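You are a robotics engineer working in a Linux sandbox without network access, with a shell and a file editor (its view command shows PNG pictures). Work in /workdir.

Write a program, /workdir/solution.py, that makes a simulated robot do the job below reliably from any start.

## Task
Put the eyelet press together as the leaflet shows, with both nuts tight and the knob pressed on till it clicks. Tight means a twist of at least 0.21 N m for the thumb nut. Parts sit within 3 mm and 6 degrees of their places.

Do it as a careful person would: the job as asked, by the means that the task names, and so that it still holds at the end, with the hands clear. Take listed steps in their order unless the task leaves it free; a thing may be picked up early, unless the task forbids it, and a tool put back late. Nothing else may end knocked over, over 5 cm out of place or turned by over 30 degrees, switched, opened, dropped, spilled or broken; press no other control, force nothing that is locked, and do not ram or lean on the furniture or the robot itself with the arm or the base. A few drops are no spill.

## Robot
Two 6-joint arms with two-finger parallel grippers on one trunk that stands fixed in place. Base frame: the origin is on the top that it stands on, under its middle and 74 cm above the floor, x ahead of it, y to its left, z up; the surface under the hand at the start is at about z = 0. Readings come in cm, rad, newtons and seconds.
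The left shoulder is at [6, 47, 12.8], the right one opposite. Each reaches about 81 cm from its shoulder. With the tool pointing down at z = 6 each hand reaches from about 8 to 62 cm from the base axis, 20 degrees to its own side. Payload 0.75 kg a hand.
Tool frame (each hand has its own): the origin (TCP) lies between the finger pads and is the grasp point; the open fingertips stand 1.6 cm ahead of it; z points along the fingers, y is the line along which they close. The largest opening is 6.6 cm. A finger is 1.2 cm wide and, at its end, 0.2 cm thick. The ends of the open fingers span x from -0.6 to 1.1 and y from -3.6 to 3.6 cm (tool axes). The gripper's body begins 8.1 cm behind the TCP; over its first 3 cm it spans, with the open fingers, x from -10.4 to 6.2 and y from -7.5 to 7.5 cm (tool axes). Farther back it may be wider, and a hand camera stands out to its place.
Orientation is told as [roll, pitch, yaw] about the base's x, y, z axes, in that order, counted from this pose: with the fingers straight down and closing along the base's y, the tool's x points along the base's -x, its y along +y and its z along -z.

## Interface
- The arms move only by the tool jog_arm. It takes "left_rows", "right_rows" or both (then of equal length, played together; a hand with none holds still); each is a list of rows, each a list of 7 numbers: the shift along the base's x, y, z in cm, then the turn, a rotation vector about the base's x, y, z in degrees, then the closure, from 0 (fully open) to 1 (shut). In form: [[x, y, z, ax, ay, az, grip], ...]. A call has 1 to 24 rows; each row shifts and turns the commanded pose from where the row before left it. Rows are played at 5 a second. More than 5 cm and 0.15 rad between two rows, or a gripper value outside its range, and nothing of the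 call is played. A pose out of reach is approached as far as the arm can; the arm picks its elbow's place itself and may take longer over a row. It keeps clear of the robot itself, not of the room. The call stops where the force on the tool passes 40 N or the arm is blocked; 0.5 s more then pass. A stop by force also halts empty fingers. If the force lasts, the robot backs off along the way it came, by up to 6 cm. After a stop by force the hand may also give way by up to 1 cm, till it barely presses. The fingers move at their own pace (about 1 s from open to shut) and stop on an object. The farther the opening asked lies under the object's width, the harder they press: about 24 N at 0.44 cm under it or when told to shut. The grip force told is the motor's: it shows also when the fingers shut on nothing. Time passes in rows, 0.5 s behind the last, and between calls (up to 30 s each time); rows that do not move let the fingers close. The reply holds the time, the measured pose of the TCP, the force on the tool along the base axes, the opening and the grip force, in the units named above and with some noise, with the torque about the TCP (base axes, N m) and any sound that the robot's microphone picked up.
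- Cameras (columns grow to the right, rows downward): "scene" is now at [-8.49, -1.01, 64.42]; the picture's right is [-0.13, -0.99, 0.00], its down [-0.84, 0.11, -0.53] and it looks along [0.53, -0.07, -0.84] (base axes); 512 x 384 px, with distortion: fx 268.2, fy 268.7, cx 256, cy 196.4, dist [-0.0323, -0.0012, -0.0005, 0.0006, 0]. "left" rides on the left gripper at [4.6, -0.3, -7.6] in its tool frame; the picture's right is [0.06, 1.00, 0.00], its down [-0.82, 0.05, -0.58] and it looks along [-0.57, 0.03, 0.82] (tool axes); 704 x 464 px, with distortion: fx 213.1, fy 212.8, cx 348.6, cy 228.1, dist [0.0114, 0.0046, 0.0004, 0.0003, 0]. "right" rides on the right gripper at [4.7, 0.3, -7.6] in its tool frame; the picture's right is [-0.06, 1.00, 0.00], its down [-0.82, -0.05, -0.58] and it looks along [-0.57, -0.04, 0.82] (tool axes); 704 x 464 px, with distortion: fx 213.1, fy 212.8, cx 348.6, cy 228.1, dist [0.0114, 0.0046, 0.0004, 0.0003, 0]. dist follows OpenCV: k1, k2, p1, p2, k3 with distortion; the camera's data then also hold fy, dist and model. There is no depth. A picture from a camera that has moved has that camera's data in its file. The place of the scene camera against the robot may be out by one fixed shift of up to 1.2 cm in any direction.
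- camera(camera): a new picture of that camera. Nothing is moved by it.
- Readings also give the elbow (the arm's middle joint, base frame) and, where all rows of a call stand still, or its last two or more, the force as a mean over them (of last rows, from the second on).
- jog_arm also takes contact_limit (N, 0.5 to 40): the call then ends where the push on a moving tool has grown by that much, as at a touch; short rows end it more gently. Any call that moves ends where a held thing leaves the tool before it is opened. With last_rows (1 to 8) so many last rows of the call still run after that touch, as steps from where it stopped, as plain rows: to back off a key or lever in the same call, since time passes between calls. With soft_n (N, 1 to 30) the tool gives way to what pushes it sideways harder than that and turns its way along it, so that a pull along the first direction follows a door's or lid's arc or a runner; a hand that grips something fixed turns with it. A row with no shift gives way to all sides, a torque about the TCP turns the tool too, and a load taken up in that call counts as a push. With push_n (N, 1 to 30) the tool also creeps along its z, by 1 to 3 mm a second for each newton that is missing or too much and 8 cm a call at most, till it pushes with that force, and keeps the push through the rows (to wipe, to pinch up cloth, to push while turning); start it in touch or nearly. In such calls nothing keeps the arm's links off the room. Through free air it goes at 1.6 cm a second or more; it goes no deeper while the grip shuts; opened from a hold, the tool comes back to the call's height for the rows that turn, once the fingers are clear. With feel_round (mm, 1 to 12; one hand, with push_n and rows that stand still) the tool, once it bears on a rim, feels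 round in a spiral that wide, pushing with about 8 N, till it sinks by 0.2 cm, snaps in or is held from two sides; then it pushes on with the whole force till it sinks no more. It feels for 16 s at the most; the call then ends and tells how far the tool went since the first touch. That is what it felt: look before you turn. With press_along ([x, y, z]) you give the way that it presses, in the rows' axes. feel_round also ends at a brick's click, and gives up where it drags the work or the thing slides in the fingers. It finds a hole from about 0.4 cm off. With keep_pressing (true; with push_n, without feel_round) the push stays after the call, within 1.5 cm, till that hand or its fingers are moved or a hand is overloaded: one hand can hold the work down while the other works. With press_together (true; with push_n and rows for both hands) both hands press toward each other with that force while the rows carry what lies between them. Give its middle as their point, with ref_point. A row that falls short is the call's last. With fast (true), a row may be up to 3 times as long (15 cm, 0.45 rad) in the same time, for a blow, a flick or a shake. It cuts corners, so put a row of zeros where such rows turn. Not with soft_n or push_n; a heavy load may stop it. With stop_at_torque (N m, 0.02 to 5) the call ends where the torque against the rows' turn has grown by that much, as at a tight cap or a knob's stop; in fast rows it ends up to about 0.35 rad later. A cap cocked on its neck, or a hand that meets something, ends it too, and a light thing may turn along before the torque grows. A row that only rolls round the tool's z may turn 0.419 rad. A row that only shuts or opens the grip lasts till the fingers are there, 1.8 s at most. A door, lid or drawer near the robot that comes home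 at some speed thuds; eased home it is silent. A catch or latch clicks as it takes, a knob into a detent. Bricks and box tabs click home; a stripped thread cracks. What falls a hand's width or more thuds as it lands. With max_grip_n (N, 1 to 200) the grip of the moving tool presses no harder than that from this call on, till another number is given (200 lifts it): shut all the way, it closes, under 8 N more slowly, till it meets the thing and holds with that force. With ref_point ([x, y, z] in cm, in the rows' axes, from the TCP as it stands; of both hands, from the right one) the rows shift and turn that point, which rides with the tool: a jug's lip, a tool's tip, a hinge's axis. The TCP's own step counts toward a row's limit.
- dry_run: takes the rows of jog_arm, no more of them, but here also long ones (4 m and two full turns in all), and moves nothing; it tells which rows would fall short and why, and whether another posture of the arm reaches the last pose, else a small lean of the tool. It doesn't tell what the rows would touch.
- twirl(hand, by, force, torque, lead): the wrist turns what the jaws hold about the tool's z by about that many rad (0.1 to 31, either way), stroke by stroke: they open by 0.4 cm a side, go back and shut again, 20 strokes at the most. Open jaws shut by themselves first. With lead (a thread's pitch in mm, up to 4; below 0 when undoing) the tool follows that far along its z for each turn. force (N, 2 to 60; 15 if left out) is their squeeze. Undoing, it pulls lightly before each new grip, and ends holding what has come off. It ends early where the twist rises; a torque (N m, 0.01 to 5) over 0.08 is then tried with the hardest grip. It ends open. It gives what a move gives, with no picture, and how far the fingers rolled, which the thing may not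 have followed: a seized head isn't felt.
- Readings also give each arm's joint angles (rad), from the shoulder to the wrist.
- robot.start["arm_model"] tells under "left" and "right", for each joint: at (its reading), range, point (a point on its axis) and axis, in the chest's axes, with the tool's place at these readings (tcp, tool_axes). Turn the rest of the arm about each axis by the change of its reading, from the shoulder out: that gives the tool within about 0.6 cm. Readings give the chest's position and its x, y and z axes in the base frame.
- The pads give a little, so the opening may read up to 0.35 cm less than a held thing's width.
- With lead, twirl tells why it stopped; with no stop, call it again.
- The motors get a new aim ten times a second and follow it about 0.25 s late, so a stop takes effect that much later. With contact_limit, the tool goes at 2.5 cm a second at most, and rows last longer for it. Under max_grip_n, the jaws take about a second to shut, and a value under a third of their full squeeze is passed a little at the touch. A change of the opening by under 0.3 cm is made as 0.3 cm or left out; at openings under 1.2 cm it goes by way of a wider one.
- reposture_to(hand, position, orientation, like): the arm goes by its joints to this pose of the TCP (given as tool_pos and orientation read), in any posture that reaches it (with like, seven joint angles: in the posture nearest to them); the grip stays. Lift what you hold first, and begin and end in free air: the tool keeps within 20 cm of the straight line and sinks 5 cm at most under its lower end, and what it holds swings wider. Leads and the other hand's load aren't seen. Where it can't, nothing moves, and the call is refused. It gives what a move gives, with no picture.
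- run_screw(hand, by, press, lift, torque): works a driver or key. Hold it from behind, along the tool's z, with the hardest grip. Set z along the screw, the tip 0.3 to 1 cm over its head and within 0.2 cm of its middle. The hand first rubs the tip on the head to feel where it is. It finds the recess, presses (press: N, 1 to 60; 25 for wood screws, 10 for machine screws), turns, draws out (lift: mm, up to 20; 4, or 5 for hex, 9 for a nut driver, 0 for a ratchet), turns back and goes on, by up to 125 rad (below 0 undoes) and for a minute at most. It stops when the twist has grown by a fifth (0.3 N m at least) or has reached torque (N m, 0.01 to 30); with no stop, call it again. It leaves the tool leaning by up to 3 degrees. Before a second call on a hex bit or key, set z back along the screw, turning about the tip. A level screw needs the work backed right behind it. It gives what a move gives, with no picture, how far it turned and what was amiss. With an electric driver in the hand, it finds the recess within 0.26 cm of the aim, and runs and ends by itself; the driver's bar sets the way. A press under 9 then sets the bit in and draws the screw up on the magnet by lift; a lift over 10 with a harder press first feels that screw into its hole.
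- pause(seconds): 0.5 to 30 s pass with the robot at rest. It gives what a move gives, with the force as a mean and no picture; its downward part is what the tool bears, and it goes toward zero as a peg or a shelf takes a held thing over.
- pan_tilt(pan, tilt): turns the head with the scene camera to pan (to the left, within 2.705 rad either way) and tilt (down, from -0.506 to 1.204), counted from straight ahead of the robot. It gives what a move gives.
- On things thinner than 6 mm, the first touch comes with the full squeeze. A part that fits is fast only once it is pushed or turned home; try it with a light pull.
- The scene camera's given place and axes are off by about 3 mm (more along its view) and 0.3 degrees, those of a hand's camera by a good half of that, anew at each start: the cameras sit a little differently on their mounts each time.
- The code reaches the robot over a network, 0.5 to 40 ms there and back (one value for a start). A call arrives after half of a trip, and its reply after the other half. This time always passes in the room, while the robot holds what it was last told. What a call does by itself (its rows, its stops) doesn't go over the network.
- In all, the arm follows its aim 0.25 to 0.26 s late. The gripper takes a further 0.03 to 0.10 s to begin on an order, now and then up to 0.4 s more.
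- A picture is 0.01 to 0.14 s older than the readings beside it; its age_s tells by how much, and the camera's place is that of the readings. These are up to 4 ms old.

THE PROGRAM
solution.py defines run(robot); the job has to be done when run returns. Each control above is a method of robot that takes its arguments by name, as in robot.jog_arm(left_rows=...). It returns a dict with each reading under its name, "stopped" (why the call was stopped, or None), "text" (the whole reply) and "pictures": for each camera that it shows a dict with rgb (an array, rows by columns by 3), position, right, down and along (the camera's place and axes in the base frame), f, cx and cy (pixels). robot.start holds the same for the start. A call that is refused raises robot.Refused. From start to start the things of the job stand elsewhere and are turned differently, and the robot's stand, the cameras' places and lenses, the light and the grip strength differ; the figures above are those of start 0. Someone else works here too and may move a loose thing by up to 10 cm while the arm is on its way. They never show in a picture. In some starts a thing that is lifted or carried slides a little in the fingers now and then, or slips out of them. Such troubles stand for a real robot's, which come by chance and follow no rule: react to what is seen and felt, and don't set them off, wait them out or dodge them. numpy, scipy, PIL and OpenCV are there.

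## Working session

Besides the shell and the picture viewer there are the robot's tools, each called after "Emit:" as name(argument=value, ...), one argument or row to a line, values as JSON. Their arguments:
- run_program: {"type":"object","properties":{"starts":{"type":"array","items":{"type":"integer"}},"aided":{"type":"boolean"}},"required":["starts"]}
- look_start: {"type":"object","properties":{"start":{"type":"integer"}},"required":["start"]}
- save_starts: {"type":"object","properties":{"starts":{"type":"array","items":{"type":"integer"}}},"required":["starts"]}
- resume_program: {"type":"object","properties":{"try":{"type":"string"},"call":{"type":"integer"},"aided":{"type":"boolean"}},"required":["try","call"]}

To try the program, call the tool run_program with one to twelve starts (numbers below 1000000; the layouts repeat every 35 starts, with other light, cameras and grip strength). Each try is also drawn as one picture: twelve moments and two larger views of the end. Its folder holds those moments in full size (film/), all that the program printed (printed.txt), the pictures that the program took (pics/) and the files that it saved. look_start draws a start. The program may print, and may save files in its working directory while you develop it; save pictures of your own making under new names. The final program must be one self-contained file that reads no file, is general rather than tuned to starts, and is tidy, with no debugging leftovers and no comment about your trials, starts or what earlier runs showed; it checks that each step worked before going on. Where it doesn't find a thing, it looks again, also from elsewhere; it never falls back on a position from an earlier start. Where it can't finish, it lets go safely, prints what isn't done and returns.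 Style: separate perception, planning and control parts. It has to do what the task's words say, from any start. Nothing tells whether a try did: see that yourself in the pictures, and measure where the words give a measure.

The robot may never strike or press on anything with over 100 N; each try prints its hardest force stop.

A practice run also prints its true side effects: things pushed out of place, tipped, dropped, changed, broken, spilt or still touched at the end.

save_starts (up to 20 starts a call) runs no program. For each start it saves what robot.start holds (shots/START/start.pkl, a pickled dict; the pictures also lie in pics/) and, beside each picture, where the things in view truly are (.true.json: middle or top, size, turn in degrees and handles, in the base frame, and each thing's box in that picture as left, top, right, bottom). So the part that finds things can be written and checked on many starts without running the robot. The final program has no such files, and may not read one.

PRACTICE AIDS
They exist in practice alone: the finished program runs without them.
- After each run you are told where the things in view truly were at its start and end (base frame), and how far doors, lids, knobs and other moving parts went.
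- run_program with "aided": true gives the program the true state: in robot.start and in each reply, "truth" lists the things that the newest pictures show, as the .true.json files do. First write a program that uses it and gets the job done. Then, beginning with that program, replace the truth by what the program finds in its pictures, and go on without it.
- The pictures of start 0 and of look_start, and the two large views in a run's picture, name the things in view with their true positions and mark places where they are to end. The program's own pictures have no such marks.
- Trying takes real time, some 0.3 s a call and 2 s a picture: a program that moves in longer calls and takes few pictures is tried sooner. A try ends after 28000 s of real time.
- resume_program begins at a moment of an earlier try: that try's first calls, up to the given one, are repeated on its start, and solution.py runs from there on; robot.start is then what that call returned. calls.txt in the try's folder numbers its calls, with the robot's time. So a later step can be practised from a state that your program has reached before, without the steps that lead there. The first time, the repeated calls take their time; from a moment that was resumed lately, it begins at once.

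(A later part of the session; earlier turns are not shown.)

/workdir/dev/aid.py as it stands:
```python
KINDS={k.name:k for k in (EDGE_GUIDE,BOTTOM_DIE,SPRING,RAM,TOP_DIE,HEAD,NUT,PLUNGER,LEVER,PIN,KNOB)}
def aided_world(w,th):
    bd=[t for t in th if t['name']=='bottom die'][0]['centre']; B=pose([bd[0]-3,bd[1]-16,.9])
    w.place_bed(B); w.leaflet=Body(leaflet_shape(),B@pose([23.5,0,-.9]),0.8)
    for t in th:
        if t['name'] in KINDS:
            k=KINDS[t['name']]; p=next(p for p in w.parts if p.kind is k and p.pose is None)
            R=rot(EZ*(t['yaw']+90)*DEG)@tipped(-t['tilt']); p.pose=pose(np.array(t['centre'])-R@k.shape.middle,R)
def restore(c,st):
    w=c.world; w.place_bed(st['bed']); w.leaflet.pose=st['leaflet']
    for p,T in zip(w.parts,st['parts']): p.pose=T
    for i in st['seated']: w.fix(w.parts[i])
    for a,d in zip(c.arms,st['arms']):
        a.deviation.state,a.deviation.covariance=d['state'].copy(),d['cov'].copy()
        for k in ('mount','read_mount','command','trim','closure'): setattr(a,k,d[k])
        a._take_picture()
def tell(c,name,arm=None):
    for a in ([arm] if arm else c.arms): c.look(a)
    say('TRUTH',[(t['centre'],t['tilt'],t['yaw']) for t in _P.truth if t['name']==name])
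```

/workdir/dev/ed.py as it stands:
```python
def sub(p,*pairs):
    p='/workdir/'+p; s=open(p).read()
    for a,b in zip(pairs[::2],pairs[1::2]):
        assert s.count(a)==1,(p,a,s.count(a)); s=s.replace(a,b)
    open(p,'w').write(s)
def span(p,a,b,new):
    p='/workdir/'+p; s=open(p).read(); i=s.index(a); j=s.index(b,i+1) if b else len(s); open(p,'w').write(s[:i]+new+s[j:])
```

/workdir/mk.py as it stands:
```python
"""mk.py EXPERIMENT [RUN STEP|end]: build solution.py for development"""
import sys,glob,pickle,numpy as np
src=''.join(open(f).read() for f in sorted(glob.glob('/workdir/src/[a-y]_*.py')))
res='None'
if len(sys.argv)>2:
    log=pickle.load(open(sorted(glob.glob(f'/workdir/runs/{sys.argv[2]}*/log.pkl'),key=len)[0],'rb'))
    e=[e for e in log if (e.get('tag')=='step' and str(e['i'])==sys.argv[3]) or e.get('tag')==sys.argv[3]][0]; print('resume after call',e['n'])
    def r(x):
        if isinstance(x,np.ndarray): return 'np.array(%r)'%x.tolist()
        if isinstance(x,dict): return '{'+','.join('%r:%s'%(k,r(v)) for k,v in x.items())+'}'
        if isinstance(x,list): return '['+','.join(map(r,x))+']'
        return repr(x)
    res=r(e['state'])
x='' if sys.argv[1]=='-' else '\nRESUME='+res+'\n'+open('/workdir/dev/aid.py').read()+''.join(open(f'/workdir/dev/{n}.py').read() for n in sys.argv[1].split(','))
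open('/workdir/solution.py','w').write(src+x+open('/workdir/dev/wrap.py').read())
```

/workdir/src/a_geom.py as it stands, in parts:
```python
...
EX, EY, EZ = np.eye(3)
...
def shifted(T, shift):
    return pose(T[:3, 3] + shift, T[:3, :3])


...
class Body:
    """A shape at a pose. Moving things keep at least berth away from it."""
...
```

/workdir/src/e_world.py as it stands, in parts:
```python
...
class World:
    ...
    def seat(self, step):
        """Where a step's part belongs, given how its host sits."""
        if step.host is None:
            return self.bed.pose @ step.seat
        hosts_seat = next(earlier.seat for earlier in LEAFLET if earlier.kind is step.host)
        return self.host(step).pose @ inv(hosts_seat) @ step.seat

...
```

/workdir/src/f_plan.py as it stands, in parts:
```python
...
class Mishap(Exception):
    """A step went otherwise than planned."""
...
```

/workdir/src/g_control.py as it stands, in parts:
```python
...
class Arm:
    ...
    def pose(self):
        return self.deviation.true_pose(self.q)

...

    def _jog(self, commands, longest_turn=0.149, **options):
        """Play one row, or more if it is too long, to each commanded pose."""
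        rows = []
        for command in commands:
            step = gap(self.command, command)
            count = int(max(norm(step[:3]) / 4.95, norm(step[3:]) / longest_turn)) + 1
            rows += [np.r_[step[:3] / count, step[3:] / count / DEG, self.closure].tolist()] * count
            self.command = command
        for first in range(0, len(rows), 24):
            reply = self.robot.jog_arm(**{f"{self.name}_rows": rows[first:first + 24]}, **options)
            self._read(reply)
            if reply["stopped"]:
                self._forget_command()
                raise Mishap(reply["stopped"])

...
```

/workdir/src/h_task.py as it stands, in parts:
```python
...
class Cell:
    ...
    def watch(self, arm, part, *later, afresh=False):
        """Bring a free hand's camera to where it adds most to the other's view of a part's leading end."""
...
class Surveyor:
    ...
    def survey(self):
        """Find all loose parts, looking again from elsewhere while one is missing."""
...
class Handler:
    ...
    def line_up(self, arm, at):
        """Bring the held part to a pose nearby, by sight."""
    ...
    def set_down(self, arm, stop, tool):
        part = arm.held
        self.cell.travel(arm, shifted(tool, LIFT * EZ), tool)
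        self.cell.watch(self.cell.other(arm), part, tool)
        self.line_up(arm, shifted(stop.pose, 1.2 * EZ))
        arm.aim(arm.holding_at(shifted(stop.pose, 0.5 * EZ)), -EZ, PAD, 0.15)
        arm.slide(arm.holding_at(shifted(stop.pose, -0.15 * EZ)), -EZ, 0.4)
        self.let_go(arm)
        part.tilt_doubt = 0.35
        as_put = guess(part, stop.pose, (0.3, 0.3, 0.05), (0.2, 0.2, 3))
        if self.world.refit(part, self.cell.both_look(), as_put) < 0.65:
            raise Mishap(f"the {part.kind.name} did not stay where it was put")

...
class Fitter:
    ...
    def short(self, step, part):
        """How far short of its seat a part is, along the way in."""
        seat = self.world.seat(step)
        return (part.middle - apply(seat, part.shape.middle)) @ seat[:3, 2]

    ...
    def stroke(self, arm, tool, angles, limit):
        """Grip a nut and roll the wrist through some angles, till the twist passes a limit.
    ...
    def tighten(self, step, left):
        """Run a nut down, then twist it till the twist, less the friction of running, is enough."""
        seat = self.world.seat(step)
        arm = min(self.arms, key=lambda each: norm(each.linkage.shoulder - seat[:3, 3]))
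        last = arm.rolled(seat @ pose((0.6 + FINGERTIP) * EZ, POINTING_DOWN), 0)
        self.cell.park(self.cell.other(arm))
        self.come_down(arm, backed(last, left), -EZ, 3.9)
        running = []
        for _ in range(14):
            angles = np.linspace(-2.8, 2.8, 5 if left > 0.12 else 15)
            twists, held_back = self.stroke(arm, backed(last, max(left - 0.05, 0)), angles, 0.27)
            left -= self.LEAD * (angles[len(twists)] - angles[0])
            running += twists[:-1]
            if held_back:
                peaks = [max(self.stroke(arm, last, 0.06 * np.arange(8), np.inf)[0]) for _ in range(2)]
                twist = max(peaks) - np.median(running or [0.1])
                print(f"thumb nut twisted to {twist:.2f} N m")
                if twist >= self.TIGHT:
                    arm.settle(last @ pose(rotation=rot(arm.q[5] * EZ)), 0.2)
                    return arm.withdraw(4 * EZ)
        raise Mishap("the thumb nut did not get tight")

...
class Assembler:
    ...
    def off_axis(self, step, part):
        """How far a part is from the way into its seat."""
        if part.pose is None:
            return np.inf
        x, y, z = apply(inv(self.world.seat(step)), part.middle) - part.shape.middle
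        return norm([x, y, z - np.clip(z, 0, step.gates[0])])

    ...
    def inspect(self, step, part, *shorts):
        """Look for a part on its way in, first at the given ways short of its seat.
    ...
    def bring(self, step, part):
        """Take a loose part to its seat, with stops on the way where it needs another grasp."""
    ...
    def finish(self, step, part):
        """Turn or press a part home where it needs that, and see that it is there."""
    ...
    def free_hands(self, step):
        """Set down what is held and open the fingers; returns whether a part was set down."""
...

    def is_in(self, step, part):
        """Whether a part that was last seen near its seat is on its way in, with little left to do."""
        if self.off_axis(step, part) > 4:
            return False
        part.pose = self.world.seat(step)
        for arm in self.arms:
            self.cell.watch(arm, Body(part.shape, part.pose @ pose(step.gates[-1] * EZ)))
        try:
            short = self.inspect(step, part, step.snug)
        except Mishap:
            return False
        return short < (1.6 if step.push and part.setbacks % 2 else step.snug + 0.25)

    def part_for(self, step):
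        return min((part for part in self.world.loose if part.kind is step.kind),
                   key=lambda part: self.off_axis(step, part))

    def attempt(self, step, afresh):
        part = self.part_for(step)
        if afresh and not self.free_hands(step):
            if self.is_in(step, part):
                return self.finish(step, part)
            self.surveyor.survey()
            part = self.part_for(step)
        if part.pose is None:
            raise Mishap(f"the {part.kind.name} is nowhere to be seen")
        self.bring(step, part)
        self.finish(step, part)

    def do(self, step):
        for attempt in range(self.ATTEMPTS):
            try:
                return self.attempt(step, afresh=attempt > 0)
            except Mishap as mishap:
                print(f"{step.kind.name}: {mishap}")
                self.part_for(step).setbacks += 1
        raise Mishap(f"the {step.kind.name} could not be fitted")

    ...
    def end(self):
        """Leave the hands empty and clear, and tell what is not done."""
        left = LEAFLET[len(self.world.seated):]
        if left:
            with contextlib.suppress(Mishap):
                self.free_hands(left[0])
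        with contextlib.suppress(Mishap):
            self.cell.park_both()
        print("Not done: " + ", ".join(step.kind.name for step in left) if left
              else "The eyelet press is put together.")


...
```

```bash
cd /workdir && cat > /tmp/e.py <<'E'
exec(open('dev/ed.py').read())
H='src/h_task.py'
sub(H,'''                peaks = [max(self.stroke(arm, last, 0.06 * np.arange(8), np.inf)[0]) for _ in range(2)]
''','''                peaks = [max(self.stroke(arm, last, first + 0.07 * np.arange(8), np.inf)[0])
                         for first in (-0.42, 0)]
''')
sub(H,'''        self.line_up(arm, shifted(stop.pose, 1.2 * EZ))
''','''        with contextlib.suppress(Mishap):
            self.line_up(arm, shifted(stop.pose, 1.2 * EZ))
''')
span(H,'    def is_in(self','    def do(self','''    def is_in(self, step, part):
        """Whether a part is so far in that it only has to be turned or pushed home."""
        limit = 1.6 if step.push and part.setbacks % 2 else step.snug + 0.25
        return self.off_axis(step, part) < 0.3 and self.fitter.short(step, part) < limit

    def part_for(self, step):
        return min((part for part in self.world.loose if part.kind is step.kind),
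                   key=lambda part: self.off_axis(step, part))

    def gather_round(self, step):
        entering = Body(step.kind.shape, self.world.seat(step) @ pose(step.gates[-1] * EZ))
        for arm in self.arms:
            self.cell.watch(arm, entering)

    def find_again(self, step):
        """Look for a step's part at its seat, if it was last seen there, and then all over the bench."""
        part = self.part_for(step)
        if self.off_axis(step, part) < 4:
            self.gather_round(step)
            with contextlib.suppress(Mishap):
                self.inspect(step, part, step.snug)
                return
        self.surveyor.survey()

    def attempt(self, step, afresh):
        if afresh and not self.free_hands(step):
            self.find_again(step)
        part = self.part_for(step)
        if part.pose is None:
            raise Mishap(f"the {part.kind.name} is nowhere to be seen")
        if self.is_in(step, part):
            self.gather_round(step)
        else:
            self.bring(step, part)
        self.finish(step, part)

''')
G='src/g_control.py'
sub(G,'''            reply = self.robot.jog_arm(**{f"{self.name}_rows": rows[first:first + 24]}, **options)
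''','''            reply = self.robot.jog_arm(**{f"{self.name}_rows": rows[first:first + 24]})
''','longest_turn=0.149, **options)','longest_turn=0.149)')
E
cat dev/ed.py; python3 /tmp/e.py && sed -n '/def is_in/,/def begin/p' src/h_task.py | tail -25; grep -h "   >" runs/03*/trace.txt | cut -d'>' -f2- | sed 's/[0-9.-]\+/N/g' | cut -c1-170 | sort | uniq -c | sort -rn | head -20
```

```text
def sub(p,*pairs):
    p='/workdir/'+p; s=open(p).read()
    for a,b in zip(pairs[::2],pairs[1::2]):
        assert s.count(a)==1,(p,a,s.count(a)); s=s.replace(a,b)
    open(p,'w').write(s)
def span(p,a,b,new):
    p='/workdir/'+p; s=open(p).read(); i=s.index(a); j=s.index(b,i+1) if b else len(s); open(p,'w').write(s[:i]+new+s[j:])
                return
        self.surveyor.survey()

    def attempt(self, step, afresh):
        if afresh and not self.free_hands(step):
            self.find_again(step)
        part = self.part_for(step)
        if part.pose is None:
            raise Mishap(f"the {part.kind.name} is nowhere to be seen")
        if self.is_in(step, part):
            self.gather_round(step)
        else:
            self.bring(step, part)
        self.finish(step, part)

    def do(self, step):
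        for attempt in range(self.ATTEMPTS):
            try:
                return self.attempt(step, afresh=attempt > 0)
            except Mishap as mishap:
                print(f"{step.kind.name}: {mishap}")
                self.part_for(step).setbacks += 1
        raise Mishap(f"the {step.kind.name} could not be fitted")

    def begin(self):
     15  jog_arm stopped in row N (right hand): the held thing left the tool; the commanded pose is now the measured one
      4  jog_arm heard: snap
      2  jog_arm stopped in row N (left hand): the held thing left the tool; the commanded pose is now the measured one
      1  twirl fingers rolled: N | strokes: N
      1  jog_arm right hand out of reach, approached as far as the arm can: row N (row N: the arm would meet the other arm; short by N cm and N rad)
```

```bash
cd /workdir && python3 mk.py - && python3 -c "import solution"
```

```text
(no output)
```

Emit:
run_program(
  starts=[36,37,39,40,42,44,47,48,59,61,65,68],
)

```text
start 36: the program did not end by itself; ended at 36 s after 38 calls; force stops 0; side effects: none; picture: runs/033_start36/film.png
truly, at the start (base frame, cm): bottom die middle [32.0, 8.0, 5.2], turned -90.0 degrees; edge guide middle [16.2, 27.4, 1.5], turned 123.0 degrees; return spring middle [12.5, 10.1, 2.3], turned 159.0 degrees; return spring middle [29.2, 33.2, 1.1], turned 179.0 degrees; ram bar middle [38.0, 27.3, 1.7], turned 99.0 degrees; top die middle [45.1, 14.5, 3.2], turned 84.0 degrees; press head middle [40.5, -43.2, 4.0], turned 175.0 degrees; plunger middle [49.4, 14.6, 3.4], turned 22.0 degrees; cam lever middle [43.8, 5.8, 5.5], turned -107.0 degrees; pivot pin middle [33.6, -34.0, 3.1], turned -92.0 degrees; thumb nut middle [6.1, -20.0, 0.8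], turned -120.0 degrees; thumb nut middle [25.1, -32.7, 1.7], turned 6.0 degrees; lever knob middle [13.3, -34.4, 1.8], turned 30.0 degrees; packing card middle [57.5, 69.8, 6.4], turned 0.0 degrees; packing card middle [57.5, 73.4, 6.4], turned 0.0 degrees; packing card middle [57.5, 77.0, 6.4], turned 0.0 degrees
truly, at the end (base frame, cm): bottom die middle [32.0, 8.0, 5.2], turned -90.0 degrees; edge guide middle [16.2, 27.4, 1.5], turned 123.0 degrees; return spring middle [12.5, 10.1, 2.3], turned 159.0 degrees; return spring middle [29.2, 33.2, 1.1], turned 179.0 degrees; ram bar middle [38.0, 27.3, 1.7], turned 99.0 degrees; top die middle [45.1, 14.5, 3.2], turned 84.0 degrees; press head middle [40.5, -43.2, 4.0], turned 175.0 degrees; plunger middle [49.4, 14.6, 3.4], turned 22.0 degrees; cam lever middle [43.8, 5.8, 5.5], turned -107.0 degrees; pivot pin middle [33.6, -34.0, 3.1], turned -92.0 degrees; thumb nut middle [6.1, -20.0, 0.8], turned -120.0 degrees; thumb nut middle [25.1, -32.7, 1.7], turned 6.0 degrees; lever knob middle [13.3, -34.4, 1.8], turned 30.0 degrees; lining middle [12.9, -80.6, 1.5], its own corners [[9.1, -83.6, 0.1], [4.1, -76.9, 0.1], [9.2, -76.7, 2.8], [21.1, -88.1, 0.1]], 31% lying open

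start 37: the program ran to its end; ended at 1108 s after 815 calls; force stops 0; side effects: none; picture: runs/033_start37/film.png
truly, at the start (base frame, cm): bottom die middle [32.0, 18.0, 5.2], turned -90.0 degrees; edge guide middle [16.5, 31.3, 1.6], turned -166.0 degrees; return spring middle [24.9, 22.8, 3.2], turned 69.0 degrees; return spring middle [17.6, 18.7, 3.2], turned 66.0 degrees; ram bar middle [36.7, 35.9, 1.7], turned 6.0 degrees; top die middle [49.3, 25.0, 3.2], turned 95.0 degrees; press head middle [42.3, -28.7, 4.0], turned 103.0 degrees; plunger middle [35.5, 26.5, 3.4], turned 38.0 degrees; cam lever middle [40.7, -1.0, 5.5], turned 74.0 degrees; pivot pin middle [33.6, -24.0, 3.1], turned -92.0 degrees; thumb nut middle [25.6, -11.4, 1.7], turned 77.0 degrees; thumb nut middle [18.8, -0.4, 1.7], turned 49.0 degrees; lever knob middle [7.9, -25.1, 1.5], turned 78.0 degrees; press bed middle [29.0, 2.0, 8.3], turned -90.0 degrees; press kit board middle [34.0, 2.0, 2.5], turned -90.0 degrees; press leaflet middle [62.1, 3.5, 13.3], turned -89.0 degrees
truly, at the end (base frame, cm): bottom die middle [29.0, 2.0, 3.4], turned -106.0 degrees; edge guide middle [32.8, 2.0, 4.0], turned 90.0 degrees; return spring middle [29.1, 8.1, 5.4], turned -1.0 degrees; return spring middle [28.9, -4.2, 5.4], turned 36.0 degrees; ram bar middle [29.0, 2.0, 8.5], turned -90.0 degrees; top die middle [28.9, 2.0, 8.2], turned 79.0 degrees; press head middle [29.0, 2.0, 15.2], turned 90.0 degrees; cam lever middle [29.0, 2.0, 20.1], turned 90.0 degrees; pivot pin middle [28.3, 2.0, 17.0], turned -90.0 degrees; thumb nut middle [29.0, -4.2, 14.6], turned 6.0 degrees; thumb nut middle [29.0, 8.2, 14.6], turned 82.0 degrees; lever knob middle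 [28.9, 2.0, 25.3], turned -144.0 degrees; lining middle [12.9, -70.6, 1.5], its own corners [[9.1, -73.6, 0.1], [4.1, -66.9, 0.1], [9.2, -66.7, 2.8], [21.1, -78.1, 0.1]], 31% lying open
return spring: the return spring is held awkwardly
press head: something is in the way of the right hand
press head: something is in the way of the right hand
thumb nut twisted to 0.51 N m
thumb nut twisted to 0.49 N m
lever knob: the lever knob stuck 0.8 cm short
lever knob: the lever knob stuck 0.4 cm short
The eyelet press is put together.

start 39: the program ran to its end; ended at 1495 s after 1031 calls; force stops 0; side effects: none; picture: runs/033_start39/film.png
truly, at the start (base frame, cm): bottom die middle [27.0, 13.0, 5.2], turned -90.0 degrees; edge guide middle [15.4, 31.0, 1.8], turned 61.0 degrees; return spring middle [22.0, 14.2, 3.2], turned -136.0 degrees; return spring middle [9.5, 14.3, 2.3], turned 109.0 degrees; ram bar middle [31.2, 31.6, 1.7], turned 176.0 degrees; top die middle [39.2, 25.2, 3.2], turned -109.0 degrees; press head middle [43.9, -33.0, 4.0], turned -41.0 degrees; plunger middle [48.3, 21.3, 0.9], turned -91.0 degrees; cam lever middle [44.4, -14.3, 5.5], turned -6.0 degrees; pivot pin middle [28.6, -29.0, 3.1], turned -92.0 degrees; thumb nut middle [2.1, -16.7, 0.8], turned 92.0 degrees; thumb nut middle [14.0, -9.4, 1.7], turned 30.0 degrees; lever knob middle [14.4, -31.8, 2.7], turned 47.0 degrees; packing card middle [52.5, 74.8, 6.4], turned 0.0 degrees; roll of pouch cloth middle [50.4, -75.0, 4.2], turned -180.0 degrees; packing card middle [52.5, 78.4, 6.4], turned 0.0 degrees
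truly, at the end (base frame, cm): bottom die middle [24.0, -3.1, 3.4], turned -90.0 degrees; return spring middle [24.0, 3.1, 5.4], turned 176.0 degrees; return spring middle [24.0, -9.3, 5.4], turned 85.0 degrees; ram bar middle [24.0, -3.1, 8.5], turned 90.0 degrees; press head middle [23.9, -3.1, 15.2], turned 90.0 degrees; plunger middle [23.9, -3.1, 13.0], turned 123.0 degrees; cam lever middle [23.9, -3.0, 20.1], turned 90.0 degrees; pivot pin middle [23.2, -3.1, 17.0], turned -90.0 degrees; thumb nut middle [24.0, -9.2, 14.6], turned 14.0 degrees; thumb nut middle [24.0, 3.2, 14.6], turned 4.0 degrees; lever knob middle [23.9, -3.0, 25.3], turned 85.0 degrees; lining middle [7.9, -75.6, 1.5], its own corners [[4.1, -78.6, 0.1], [-0.9, -71.9, 0.1], [4.2, -71.7, 2.8], [16.1, -83.1, 0.1]], 31% lying open; roll of pouch cloth middle [50.4, -75.0, 4.2], turned -180.0 degrees; packing card middle [52.5, 74.8, 6.4], turned 0.0 degrees
thumb nut: the fingers missed the thumb nut
thumb nut twisted to 0.46 N m
thumb nut twisted to 0.50 N m
plunger: the plunger is not where it was
plunger: the plunger is not where it was
plunger: the plunger is not where it was
lever knob: the lever knob would not go in
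The eyelet press is put together.

start 40: the program did not end by itself; ended at 41 s after 40 calls; force stops 0; side effects: none; picture: runs/033_start40/film.png
truly, at the start (base frame, cm): bottom die middle [32.0, 18.0, 5.2], turned -90.0 degrees; edge guide middle [28.8, 35.7, 1.8], turned 176.0 degrees; return spring middle [17.6, 25.2, 3.2], turned 50.0 degrees; return spring middle [14.3, 36.8, 1.1], turned -92.0 degrees; ram bar middle [45.6, 27.3, 1.7], turned -113.0 degrees; top die middle [37.8, 38.4, 3.2], turned -83.0 degrees; press head middle [40.1, -29.4, 4.0], turned 176.0 degrees; plunger middle [36.2, 27.7, 3.4], turned -173.0 degrees; cam lever middle [34.2, -18.8, 5.5], turned 0.0 degrees; pivot pin middle [33.6, -24.0, 3.1], turned -92.0 degrees; thumb nut middle [10.0, -23.2, 0.8], turned 48.0 degrees; thumb nut middle [27.4, -12.1, 1.7], turned -140.0 degrees; lever knob middle [18.5, -31.6, 2.7], turned 107.0 degrees; press bed middle [29.0, 2.0, 8.3], turned -90.0 degrees; press kit board middle [34.0, 2.0, 2.5], turned -90.0 degrees; press leaflet middle [62.5, 2.0, 13.3], turned -90.0 degrees
truly, at the end (base frame, cm): bottom die middle [32.0, 18.0, 5.2], turned -90.0 degrees; edge guide middle [28.8, 35.7, 1.8], turned 176.0 degrees; return spring middle [17.6, 25.2, 3.2], turned 50.0 degrees; return spring middle [14.3, 36.8, 1.1], turned -92.0 degrees; ram bar middle [45.6, 27.3, 1.7], turned -113.0 degrees; top die middle [37.8, 38.4, 3.2], turned -83.0 degrees; press head middle [40.1, -29.4, 4.0], turned 176.0 degrees; plunger middle [36.2, 27.7, 3.4], turned -173.0 degrees; cam lever middle [34.2, -18.8, 5.5], turned 0.0 degrees; pivot pin middle [33.6, -24.0, 3.1], turned -92.0 degrees; thumb nut middle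 [10.0, -23.2, 0.8], turned 48.0 degrees; thumb nut middle [27.4, -12.1, 1.7], turned -140.0 degrees; lever knob middle [18.5, -31.6, 2.7], turned 107.0 degrees; lining middle [12.9, -70.6, 1.5], its own corners [[9.1, -73.6, 0.1], [4.1, -66.9, 0.1], [9.1, -66.7, 2.8], [21.1, -78.1, 0.1]], 31% lying open

start 42: the program did not end by itself; ended at 38 s after 40 calls; force stops 0; side effects: none; picture: runs/033_start42/film.png
truly, at the start (base frame, cm): bottom die middle [32.0, 13.0, 5.2], turned -90.0 degrees; edge guide middle [22.9, 33.1, 1.8], turned 88.0 degrees; return spring middle [9.9, 21.0, 2.3], turned 98.0 degrees; return spring middle [5.2, 26.2, 2.3], turned 49.0 degrees; ram bar middle [42.4, 32.8, 1.7], turned 110.0 degrees; top die middle [37.6, 22.0, 3.2], turned -170.0 degrees; press head middle [45.0, -35.6, 4.0], turned -178.0 degrees; plunger middle [51.2, 23.6, 2.5], turned 37.0 degrees; cam lever middle [38.0, -13.2, 5.5], turned 129.0 degrees; pivot pin middle [33.6, -29.0, 3.1], turned -92.0 degrees; thumb nut middle [14.3, -21.0, 0.8], turned 173.0 degrees; thumb nut middle [16.0, -12.0, 1.3], turned -81.0 degrees; lever knob middle [4.0, -33.0, 1.8], turned -90.0 degrees; press bed middle [29.0, -3.0, 8.3], turned -90.0 degrees; press kit board middle [34.0, -3.0, 2.5], turned -90.0 degrees; press leaflet middle [62.5, -3.0, 13.3], turned -90.0 degrees
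truly, at the end (base frame, cm): bottom die middle [32.0, 13.0, 5.2], turned -90.0 degrees; edge guide middle [22.9, 33.1, 1.8], turned 88.0 degrees; return spring middle [9.9, 21.0, 2.3], turned 98.0 degrees; return spring middle [5.2, 26.2, 2.3], turned 49.0 degrees; ram bar middle [42.4, 32.8, 1.7], turned 110.0 degrees; top die middle [37.6, 22.0, 3.2], turned -170.0 degrees; press head middle [45.0, -35.6, 4.0], turned -178.0 degrees; plunger middle [51.2, 23.6, 2.5], turned 37.0 degrees; cam lever middle [38.0, -13.2, 5.5], turned 129.0 degrees; pivot pin middle [33.6, -29.0, 3.1], turned -92.0 degrees; thumb nut middle [14.3, -21.0, 0.8], turned 173.0 degrees; thumb nut middle [16.0, -12.0, 1.3], turned -81.0 degrees; lever knob middle [4.0, -33.0, 1.8], turned -90.0 degrees; lining middle [12.9, -75.6, 1.5], its own corners [[9.1, -78.6, 0.1], [4.1, -71.9, 0.1], [9.1, -71.7, 2.8], [21.1, -83.1, 0.1]], 31% lying open

start 44: the program ran to its end; ended at 922 s after 650 calls; force stops 0; side effects: none; picture: runs/033_start44/film.png
truly, at the start (base frame, cm): bottom die middle [32.0, 18.0, 5.2], turned -90.0 degrees; edge guide middle [10.8, 18.4, 0.9], turned -153.0 degrees; return spring middle [26.6, 30.1, 3.2], turned 61.0 degrees; return spring middle [8.3, 31.6, 2.3], turned -11.0 degrees; ram bar middle [42.5, 27.0, 1.7], turned -90.0 degrees; top die middle [49.5, 26.3, 3.2], turned -16.0 degrees; press head middle [36.0, -34.6, 4.0], turned -74.0 degrees; plunger middle [37.3, 34.1, 3.4], turned 174.0 degrees; cam lever middle [37.4, -15.0, 5.5], turned 130.0 degrees; pivot pin middle [33.6, -24.0, 3.1], turned -92.0 degrees; thumb nut middle [16.6, -19.4, 1.1], turned -79.0 degrees; thumb nut middle [12.1, -13.1, 0.8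], turned 51.0 degrees; lever knob middle [17.0, -36.9, 1.8], turned 180.0 degrees; press bed middle [29.0, 2.0, 8.3], turned -90.0 degrees; press kit board middle [34.0, 2.0, 2.5], turned -90.0 degrees; press leaflet middle [63.1, 0.7, 13.3], turned -89.0 degrees
truly, at the end (base frame, cm): bottom die middle [29.0, 2.1, 3.4], turned -108.0 degrees; edge guide middle [32.9, 2.0, 4.0], turned -90.0 degrees; return spring middle [29.0, 8.3, 5.4], turned 91.0 degrees; return spring middle [29.0, -4.2, 5.4], turned -121.0 degrees; ram bar middle [29.0, 2.1, 8.5], turned -90.0 degrees; press head middle [29.1, 2.1, 15.2], turned -90.0 degrees; plunger middle [29.1, 2.2, 13.0], turned -170.0 degrees; cam lever middle [29.1, 2.0, 20.1], turned 90.0 degrees; pivot pin middle [28.4, 2.1, 17.0], turned -90.0 degrees; thumb nut middle [29.0, -4.1, 14.6], turned 133.0 degrees; thumb nut middle [29.0, 8.3, 14.6], turned 55.0 degrees; lever knob middle [29.1, 2.0, 25.3], turned -16.0 degrees; lining middle [12.9, -70.6, 1.5], its own corners [[9.1, -73.6, 0.1], [4.1, -66.9, 0.1], [9.2, -66.7, 2.8], [21.1, -78.1, 0.1]], 31% lying open
press head: something is in the way of the right hand
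thumb nut twisted to 0.51 N m
thumb nut twisted to 0.53 N m
The eyelet press is put together.

start 47: the program did not end by itself; ended at 38 s after 40 calls; force stops 0; side effects: none; picture: runs/033_start47/film.png
truly, at the start (base frame, cm): bottom die middle [32.0, 18.0, 5.2], turned -90.0 degrees; edge guide middle [25.8, 33.8, 1.8], turned -176.0 degrees; return spring middle [27.4, 29.1, 3.2], turned -156.0 degrees; return spring middle [19.9, 28.4, 3.2], turned -170.0 degrees; ram bar middle [35.6, 40.2, 1.7], turned -14.0 degrees; top die middle [46.9, 34.9, 3.2], turned 100.0 degrees; press head middle [48.0, -28.5, 4.0], turned 53.0 degrees; plunger middle [35.7, 24.6, 3.4], turned 85.0 degrees; cam lever middle [45.3, -10.7, 5.5], turned 93.0 degrees; pivot pin middle [33.6, -24.0, 3.1], turned -92.0 degrees; thumb nut middle [28.3, -15.8, 1.7], turned -88.0 degrees; thumb nut middle [16.5, -4.4, 1.0], turned -95.0 degrees; lever knob middle [8.2, -28.3, 1.8], turned 88.0 degrees; press bed middle [29.0, 2.0, 8.3], turned -90.0 degrees; press kit board middle [34.0, 2.0, 2.5], turned -90.0 degrees; press leaflet middle [62.7, 2.0, 13.3], turned -91.0 degrees
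truly, at the end (base frame, cm): bottom die middle [32.0, 18.0, 5.2], turned -90.0 degrees; edge guide middle [25.8, 33.8, 1.8], turned -176.0 degrees; return spring middle [27.4, 29.1, 3.2], turned -156.0 degrees; return spring middle [19.9, 28.4, 3.2], turned -170.0 degrees; ram bar middle [35.6, 40.2, 1.7], turned -14.0 degrees; top die middle [46.9, 34.9, 3.2], turned 100.0 degrees; press head middle [48.0, -28.5, 4.0], turned 53.0 degrees; plunger middle [35.7, 24.6, 3.4], turned 85.0 degrees; cam lever middle [45.3, -10.7, 5.5], turned 93.0 degrees; pivot pin middle [33.6, -24.0, 3.1], turned -92.0 degrees; thumb nut middle [28.3, -15.8, 1.7], turned -88.0 degrees; thumb nut middle [16.5, -4.4, 1.0], turned -95.0 degrees; lever knob middle [8.2, -28.3, 1.8], turned 88.0 degrees; lining middle [12.9, -70.6, 1.5], its own corners [[9.1, -73.6, 0.1], [4.1, -66.9, 0.1], [9.1, -66.7, 2.8], [21.1, -78.1, 0.1]], 31% lying open

start 48: the program ran to its end; ended at 1109 s after 775 calls; force stops 0; side effects: none; picture: runs/033_start48/film.png
truly, at the start (base frame, cm): bottom die middle [32.0, 8.0, 5.2], turned -90.0 degrees; edge guide middle [12.9, 14.1, 0.9], turned 106.0 degrees; return spring middle [26.2, 19.5, 3.2], turned -154.0 degrees; return spring middle [27.2, 24.0, 3.2], turned -72.0 degrees; ram bar middle [42.5, 17.0, 1.7], turned -90.0 degrees; top die middle [47.5, 16.5, 3.2], turned 56.0 degrees; press head middle [41.2, -44.3, 4.0], turned 51.0 degrees; plunger middle [34.6, 22.7, 3.5], turned -179.0 degrees; cam lever middle [32.2, -21.6, 5.5], turned 22.0 degrees; pivot pin middle [33.6, -34.0, 3.1], turned -92.0 degrees; thumb nut middle [22.1, -31.8, 1.7], turned 162.0 degrees; thumb nut middle [13.8, -26.1, 0.8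], turned -55.0 degrees; lever knob middle [22.3, -44.8, 2.7], turned 97.0 degrees; packing card middle [57.5, 69.8, 6.4], turned 0.0 degrees; packing card middle [57.5, 73.4, 6.4], turned 0.0 degrees; press bed middle [29.0, -8.0, 8.3], turned -90.0 degrees
truly, at the end (base frame, cm): bottom die middle [29.0, -8.0, 3.4], turned -147.0 degrees; return spring middle [29.1, -1.7, 5.4], turned -132.0 degrees; return spring middle [29.0, -14.2, 5.4], turned 151.0 degrees; ram bar middle [29.1, -8.0, 8.5], turned -90.0 degrees; press head middle [29.0, -8.0, 15.2], turned 90.0 degrees; plunger middle [29.0, -8.0, 13.0], turned -124.0 degrees; cam lever middle [28.9, -8.2, 20.1], turned 90.0 degrees; pivot pin middle [28.3, -8.1, 17.0], turned -90.0 degrees; thumb nut middle [29.0, -14.2, 14.6], turned 143.0 degrees; thumb nut middle [29.0, -1.8, 14.6], turned -98.0 degrees; lever knob middle [28.9, -8.2, 25.3], turned 23.0 degrees; lining middle [12.9, -80.6, 1.5], its own corners [[9.1, -83.6, 0.1], [4.1, -76.9, 0.1], [9.1, -76.7, 2.8], [21.1, -88.1, 0.1]], 31% lying open
return spring: the return spring stuck 8.8 cm short
thumb nut twisted to 0.56 N m
thumb nut twisted to 0.56 N m
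plunger: something is in the way of the left hand
The eyelet press is put together.

start 59: the program ran to its end; ended at 757 s after 460 calls; force stops 0; side effects: none; picture: runs/033_start59/film.png
truly, at the start (base frame, cm): bottom die middle [32.0, 18.0, 5.2], turned -90.0 degrees; edge guide middle [21.3, 20.9, 1.8], turned -151.0 degrees; return spring middle [15.0, 36.4, 1.1], turned -76.0 degrees; return spring middle [17.8, 30.3, 3.2], turned 51.0 degrees; ram bar middle [40.0, 28.5, 1.7], turned 101.0 degrees; top die middle [29.6, 30.3, 3.8], turned -164.0 degrees; press head middle [38.3, -32.2, 4.0], turned 24.0 degrees; plunger middle [33.4, 40.6, 2.5], turned 104.0 degrees; cam lever middle [44.5, -6.9, 5.5], turned -163.0 degrees; pivot pin middle [33.6, -24.0, 3.1], turned -92.0 degrees; thumb nut middle [18.6, -16.1, 1.7], turned -40.0 degrees; thumb nut middle [19.9, -3.7, 1.7], turned 146.0 degrees; lever knob middle [17.7, -28.2, 2.7], turned 89.0 degrees; press bed middle [29.0, 2.0, 8.3], turned -90.0 degrees; press kit board middle [34.0, 2.0, 2.5], turned -90.0 degrees; press leaflet middle [62.5, 4.2, 13.3], turned -89.0 degrees
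truly, at the end (base frame, cm): bottom die middle [29.0, 2.0, 3.4], turned -105.0 degrees; edge guide middle [32.8, 2.0, 4.0], turned 90.0 degrees; return spring middle [15.0, 36.4, 1.1], turned -76.0 degrees; return spring middle [28.9, 8.2, 5.4], turned 143.0 degrees; ram bar middle [40.0, 28.5, 1.7], turned 101.0 degrees; top die middle [29.6, 30.3, 3.8], turned -164.0 degrees; press head middle [38.3, -32.2, 4.0], turned 24.0 degrees; plunger middle [33.5, 40.7, 2.5], turned 105.0 degrees; cam lever middle [44.5, -6.9, 5.5], turned -163.0 degrees; pivot pin middle [33.5, -24.0, 3.0], turned -94.0 degrees; thumb nut middle [18.6, -16.1, 1.7], turned -40.0 degrees; thumb nut middle [19.9, -3.7, 1.7], turned 146.0 degrees; lever knob middle [17.7, -28.2, 2.7], turned 89.0 degrees; lining middle [12.9, -70.6, 1.5], its own corners [[9.1, -73.6, 0.1], [4.1, -66.9, 0.1], [9.2, -66.7, 2.8], [21.1, -78.1, 0.1]], 31% lying open
return spring: something is in the way of the left hand
return spring: the fingers did not get round the return spring
return spring: something is in the way of the left hand
return spring: something is in the way of the left hand
return spring: something is in the way of the left hand
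return spring: the fingers did not get round the return spring
return spring: the fingers did not get round the return spring
return spring: the fingers did not get round the return spring
Giving up: the return spring could not be fitted
Not done: return spring, ram bar, top die, press head, thumb nut, thumb nut, plunger, cam lever, pivot pin, lever knob

start 61: the program did not end by itself; ended at 39 s after 40 calls; force stops 0; side effects: none; picture: runs/033_start61/film.png
truly, at the start (base frame, cm): bottom die middle [22.0, 18.0, 5.2], turned -90.0 degrees; edge guide middle [5.6, 23.9, 1.4], turned 122.0 degrees; return spring middle [13.8, 35.5, 3.2], turned -81.0 degrees; return spring middle [11.7, 28.8, 3.2], turned -113.0 degrees; ram bar middle [25.7, 35.4, 1.7], turned 174.0 degrees; top die middle [37.4, 25.6, 3.2], turned -169.0 degrees; press head middle [26.1, -35.4, 4.0], turned -90.0 degrees; plunger middle [29.3, 25.6, 3.4], turned 89.0 degrees; cam lever middle [25.0, -18.2, 5.5], turned 26.0 degrees; pivot pin middle [23.6, -24.0, 3.1], turned -92.0 degrees; thumb nut middle [7.8, -6.3, 1.7], turned 80.0 degrees; thumb nut middle [8.3, -16.4, 1.7], turned 89.0 degrees; lever knob middle [-1.5, -27.5, 1.5], turned -94.0 degrees; press bed middle [19.0, 2.0, 8.3], turned -90.0 degrees; press kit board middle [24.0, 2.0, 2.5], turned -90.0 degrees; press leaflet middle [52.5, 2.0, 13.3], turned -90.0 degrees
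truly, at the end (base frame, cm): bottom die middle [22.0, 18.0, 5.2], turned -90.0 degrees; edge guide middle [5.6, 23.9, 1.4], turned 122.0 degrees; return spring middle [13.8, 35.5, 3.2], turned -81.0 degrees; return spring middle [11.7, 28.8, 3.2], turned -113.0 degrees; ram bar middle [25.7, 35.4, 1.7], turned 174.0 degrees; top die middle [37.4, 25.6, 3.2], turned -169.0 degrees; press head middle [26.1, -35.4, 4.0], turned -90.0 degrees; plunger middle [29.3, 25.6, 3.4], turned 89.0 degrees; cam lever middle [25.0, -18.2, 5.5], turned 26.0 degrees; pivot pin middle [23.6, -24.0, 3.1], turned -92.0 degrees; thumb nut middle [7.8, -6.3, 1.7], turned 80.0 degrees; thumb nut middle [8.3, -16.4, 1.7], turned 89.0 degrees; lever knob middle [-1.5, -27.5, 1.5], turned -94.0 degrees; lining middle [2.9, -70.6, 1.5], its own corners [[-0.9, -73.6, 0.1], [-5.9, -66.9, 0.1], [-0.9, -66.7, 2.8], [11.1, -78.1, 0.1]], 31% lying open; roll of pouch cloth middle [45.4, -70.0, 4.2], turned -180.0 degrees; packing card middle [47.5, 79.8, 6.4], turned 0.0 degrees

start 65: the program ran to its end; ended at 972 s after 680 calls; force stops 0; side effects: none; picture: runs/033_start65/film.png
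truly, at the start (base frame, cm): bottom die middle [22.0, 18.0, 5.2], turned -90.0 degrees; edge guide middle [14.4, 28.6, 1.8], turned 29.0 degrees; return spring middle [18.2, 35.0, 3.2], turned -36.0 degrees; return spring middle [2.0, 29.4, 2.3], turned 163.0 degrees; ram bar middle [32.5, 27.0, 1.7], turned -90.0 degrees; top die middle [38.0, 27.1, 3.2], turned -142.0 degrees; press head middle [36.5, -31.2, 4.0], turned 11.0 degrees; plunger middle [24.4, 32.0, 3.6], turned -79.0 degrees; cam lever middle [28.6, 10.7, 5.5], turned -136.0 degrees; pivot pin middle [23.6, -24.0, 3.1], turned -92.0 degrees; thumb nut middle [2.0, -16.6, 0.8], turned -65.0 degrees; thumb nut middle [6.6, -5.3, 1.2], turned 63.0 degrees; lever knob middle [12.3, -32.7, 2.7], turned 162.0 degrees; press leaflet middle [52.3, 3.6, 13.3], turned -89.0 degrees; press kit board middle [24.0, 2.0, 2.5], turned -90.0 degrees; press bed middle [19.0, 2.0, 8.3], turned -90.0 degrees
truly, at the end (base frame, cm): bottom die middle [19.1, 2.1, 3.4], turned -94.0 degrees; edge guide middle [22.9, 2.0, 4.0], turned 90.0 degrees; return spring middle [19.0, 8.3, 5.4], turned 30.0 degrees; return spring middle [19.0, -4.2, 5.4], turned 68.0 degrees; ram bar middle [19.0, 2.0, 8.5], turned -90.0 degrees; press head middle [19.1, 2.0, 15.2], turned 90.0 degrees; plunger middle [19.1, 2.0, 13.0], turned -107.0 degrees; cam lever middle [19.1, 2.1, 20.1], turned -90.0 degrees; pivot pin middle [18.4, 2.0, 17.0], turned -90.0 degrees; thumb nut middle [19.0, -4.2, 14.6], turned -110.0 degrees; thumb nut middle [19.0, 8.2, 14.6], turned 54.0 degrees; lever knob middle [19.1, 2.1, 25.3], turned 41.0 degrees; lining middle [2.9, -70.6, 1.5], its own corners [[-0.9, -73.6, 0.1], [-5.9, -66.9, 0.1],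 [-0.9, -66.7, 2.8], [11.1, -78.1, 0.1]], 31% lying open; roll of pouch cloth middle [45.4, -70.0, 4.2], turned -180.0 degrees; packing card middle [47.5, 79.8, 6.4], turned 0.0 degrees
thumb nut twisted to 0.55 N m
thumb nut twisted to 0.57 N m
The eyelet press is put together.

start 68: the program ran to its end; ended at 1006 s after 708 calls; force stops 0; side effects: none; picture: runs/033_start68/film.png
truly, at the start (base frame, cm): bottom die middle [32.0, 18.0, 5.2], turned -90.0 degrees; edge guide middle [24.0, 27.7, 1.8], turned -22.0 degrees; return spring middle [21.5, 20.9, 3.2], turned 30.0 degrees; return spring middle [9.2, 28.2, 2.3], turned -157.0 degrees; ram bar middle [44.4, 32.3, 1.7], turned 127.0 degrees; top die middle [32.0, 24.0, 3.8], turned -90.0 degrees; press head middle [48.1, -28.0, 4.0], turned 21.0 degrees; plunger middle [35.4, 39.6, 3.4], turned 12.0 degrees; cam lever middle [39.7, -5.7, 5.5], turned 85.0 degrees; pivot pin middle [33.6, -24.0, 3.1], turned -92.0 degrees; thumb nut middle [16.6, -21.5, 1.1], turned -94.0 degrees; thumb nut middle [16.8, -9.1, 1.2], turned -144.0 degrees; lever knob middle [7.7, -28.2, 1.8], turned -68.0 degrees; press bed middle [29.0, 2.0, 8.3], turned -90.0 degrees; press kit board middle [34.0, 2.0, 2.5], turned -90.0 degrees; press leaflet middle [61.9, 4.2, 13.3], turned -90.0 degrees
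truly, at the end (base frame, cm): bottom die middle [29.0, 2.0, 3.4], turned -108.0 degrees; return spring middle [29.1, 8.3, 5.4], turned -13.0 degrees; return spring middle [29.0, -4.1, 5.4], turned 117.0 degrees; ram bar middle [29.0, 2.1, 8.5], turned 90.0 degrees; press head middle [29.0, 2.1, 15.2], turned 90.0 degrees; cam lever middle [29.0, 2.1, 20.1], turned 90.0 degrees; pivot pin middle [28.3, 2.1, 17.0], turned -89.0 degrees; thumb nut middle [29.0, -4.1, 14.6], turned 127.0 degrees; thumb nut middle [29.0, 8.3, 14.6], turned 58.0 degrees; lever knob middle [29.0, 2.2, 25.3], turned 54.0 degrees; lining middle [12.9, -70.6, 1.5], its own corners [[9.1, -73.6, 0.1], [4.1, -66.9, 0.1], [9.2, -66.7, 2.8], [21.1, -78.1, 0.1]], 31% lying open
press head: something is in the way of the right hand
thumb nut twisted to 0.58 N m
thumb nut twisted to 0.55 N m
The eyelet press is put together.
```

```bash
cd /workdir; for s in 36 40 42 47 61; do echo == $s; ls -la --time-style=full-iso runs/033_start$s | awk '{print $5,$7,$9}' | tail -n +4 | tr '\n' ';'; cat runs/033_start$s/printed.txt; tail -2 runs/033_start$s/trace.txt;  tail -2 runs/033_start$s/calls.txt | cut -c1-200; done; grep -H INVENT runs/033*/trace.txt runs/032*/trace.txt | cut -c1-190; free -m; ulimit -a | grep -i "mem\|cpu"
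```

```text
== 36
660 00:00:00.000000000 calls.txt;4096 06:28:02.487207746 film;1207625 00:00:00.000000000 film.png;4096 06:27:29.423738505 pics;0 06:25:56.347776614 printed.txt;116586 06:25:55.790304571 solution.py;2036 06:27:31.655209131 trace.txt;37       register [ -0.3   0.2   0.0 mm  0.0 -0.0  0.0] 0.82 311
38        follow right 5 [  0.4  -1.1   0.5 mm -0.1 -0.2  0.2]
37 34.8 s camera
38 36.5 s jog_arm
== 40
695 00:00:00.000000000 calls.txt;4096 06:28:06.547207564 film;1215030 00:00:00.000000000 film.png;4096 06:27:35.058768981 pics;0 06:25:58.140652313 printed.txt;116586 06:25:57.579773951 solution.py;2228 06:27:37.007208891 trace.txt;39       register [  1.5  -2.3   1.3 mm  0.2  0.0 -0.1] 0.78 309
40        follow right 5 [ -0.4   0.2   0.3 mm -0.2 -0.1 -0.0]
39 38.6 s camera
40 40.6 s jog_arm
== 42
695 00:00:00.000000000 calls.txt;4096 06:28:38.683206121 film;1224508 00:00:00.000000000 film.png;4096 06:28:06.227559571 pics;0 06:26:31.565828497 printed.txt;116586 06:26:30.947992678 solution.py;2163 06:28:08.447207479 trace.txt;39       register [ -0.7   1.3  -0.2 mm -0.2  0.1  0.0] 0.76 317
40        follow right 5 [  0.1  -0.1   0.5 mm  0.2 -0.2  0.4]
39 36.0 s camera
40 37.6 s jog_arm
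== 47
695 00:00:00.000000000 calls.txt;4096 06:27:36.623208908 film;1218600 00:00:00.000000000 film.png;4096 06:26:46.626580809 pics;0 06:25:32.091214500 printed.txt;116586 06:25:31.575805597 solution.py;2163 06:26:48.707211060 trace.txt;39       register [ -0.8  -0.6  -0.2 mm -0.1  0.2  0.1] 0.82 310
40        follow right 5 [ -1.4  -0.8  -0.4 mm -0.1 -0.4 -0.2]
39 36.6 s camera
40 38.3 s jog_arm
== 61
695 00:00:00.000000000 calls.txt;4096 06:28:08.223207489 film;1263098 00:00:00.000000000 film.png;4096 06:27:36.199401139 pics;0 06:25:55.421781894 printed.txt;116586 06:25:54.858816438 solution.py;2164 06:27:38.359208830 trace.txt;39       register [ -2.0   0.2  -1.2 mm -0.4  0.3  0.1] 0.74 299
40        follow right 5 [  0.5   0.8   0.1 mm  0.3 -0.3  0.3]
39 36.7 s camera
40 38.6 s jog_arm
runs/033_start37/trace.txt:40 INVENTORY 15 views 195s gui:100/10 die:110 spr:120 spr:119/1 bar:103 die:105 hea:112 nut:112 nut:109 plu:107 lev:106 pin:113/117 kno:109/90
runs/033_start39/trace.txt:40 INVENTORY 15 views 284s gui:90 die:106 spr:105 spr:103 bar:103 die:102 hea:94 nut:105 nut:93 plu:86/83 lev:87 pin:93/117 kno:104
runs/033_start39/trace.txt:341 INVENTORY 15 views 10s nut:103 nut:101 plu:92/83 lev:88 pin:94/117 kno:107
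runs/033_start39/trace.txt:675 INVENTORY 15 views 6s plu:114 lev:90 pin:93/117 kno:105
runs/033_start39/trace.txt:716 INVENTORY 15 views 6s plu:116 lev:85 pin:85/117 kno:107
runs/033_start39/trace.txt:755 INVENTORY 15 views 4s plu:112 lev:86 pin:94/112 kno:104
runs/033_start44/trace.txt:40 INVENTORY 15 views 240s gui:97 die:109 spr:113 spr:104 bar:106 die:108 hea:88 nut:83 nut:85/40 plu:112 lev:94 pin:94/117 kno:107
runs/033_start48/trace.txt:38 INVENTORY 14 views 223s gui:89 die:103 spr:98 spr:102 bar:104 die:103 hea:99 nut:98 nut:94 plu:102/5 lev:89 pin:101/117 kno:104
runs/033_start59/trace.txt:40 INVENTORY 15 views 249s gui:99 die:112 spr:98 spr:106/87 bar:99 die:113 hea:84 nut:105 nut:94 plu:104 lev:103 pin:98/117 kno:91
runs/033_start59/trace.txt:187 INVENTORY 15 views 6s spr:98/90 bar:99 die:111 hea:101 nut:109 nut:101 plu:105 lev:104 pin:106/117 kno:107
runs/033_start59/trace.txt:231 INVENTORY 15 views 4s spr:102/90 bar:100 die:107 hea:101 nut:109 nut:102 plu:104 lev:106 pin:107/117 kno:108
runs/033_start59/trace.txt:275 INVENTORY 15 views 15s spr:100/90 bar:99 die:111 hea:102 nut:109 nut:102 plu:108 lev:107 pin:102/117 kno:108
runs/033_start59/trace.txt:317 INVENTORY 15 views 5s spr:104/90 bar:98 die:110 hea:102 nut:110 nut:104 plu:105 lev:105 pin:103/117 kno:110
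runs/033_start59/trace.txt:359 INVENTORY 15 views 4s spr:100/90 bar:98 die:113 hea:103 nut:109 nut:103 plu:103 lev:105 pin:108/117 kno:109
runs/033_start59/trace.txt:404 INVENTORY 15 views 4s spr:105/90 bar:99 die:108 hea:104 nut:105 nut:102 plu:104 lev:105 pin:107/117 kno:110
runs/033_start59/trace.txt:448 INVENTORY 15 views 4s spr:103/90 bar:98 die:111 hea:103 nut:108 nut:101 plu:104 lev:106 pin:104/117 kno:111
runs/033_start65/trace.txt:40 INVENTORY 15 views 208s gui:100 die:112 spr:125 spr:113 bar:106 die:108 hea:110 nut:101/45 nut:93 plu:110/1 lev:106 pin:108/117 kno:114
runs/033_start68/trace.txt:40 INVENTORY 15 views 261s gui:96/1 die:103 spr:116 spr:100 bar:99 die:109 hea:101 nut:105/52 nut:100/38 plu:106 lev:105 pin:109/117 kno:114
runs/032_start0/trace.txt:40 INVENTORY 15 views 50s gui:94 die:109 spr:107 spr:100 bar:101 die:107 hea:106 nut:102 nut:95 plu:110 lev:104 pin:99/117 kno:111
               total        used        free      shared  buff/cache   available
Mem:            3984         355        3414          13         441        3628
Swap:              0           0           0
max locked memory           (kbytes, -l) 8192
max memory size             (kbytes, -m) unlimited
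cpu time                   (seconds, -t) unlimited
virtual memory              (kbytes, -v) unlimited
```

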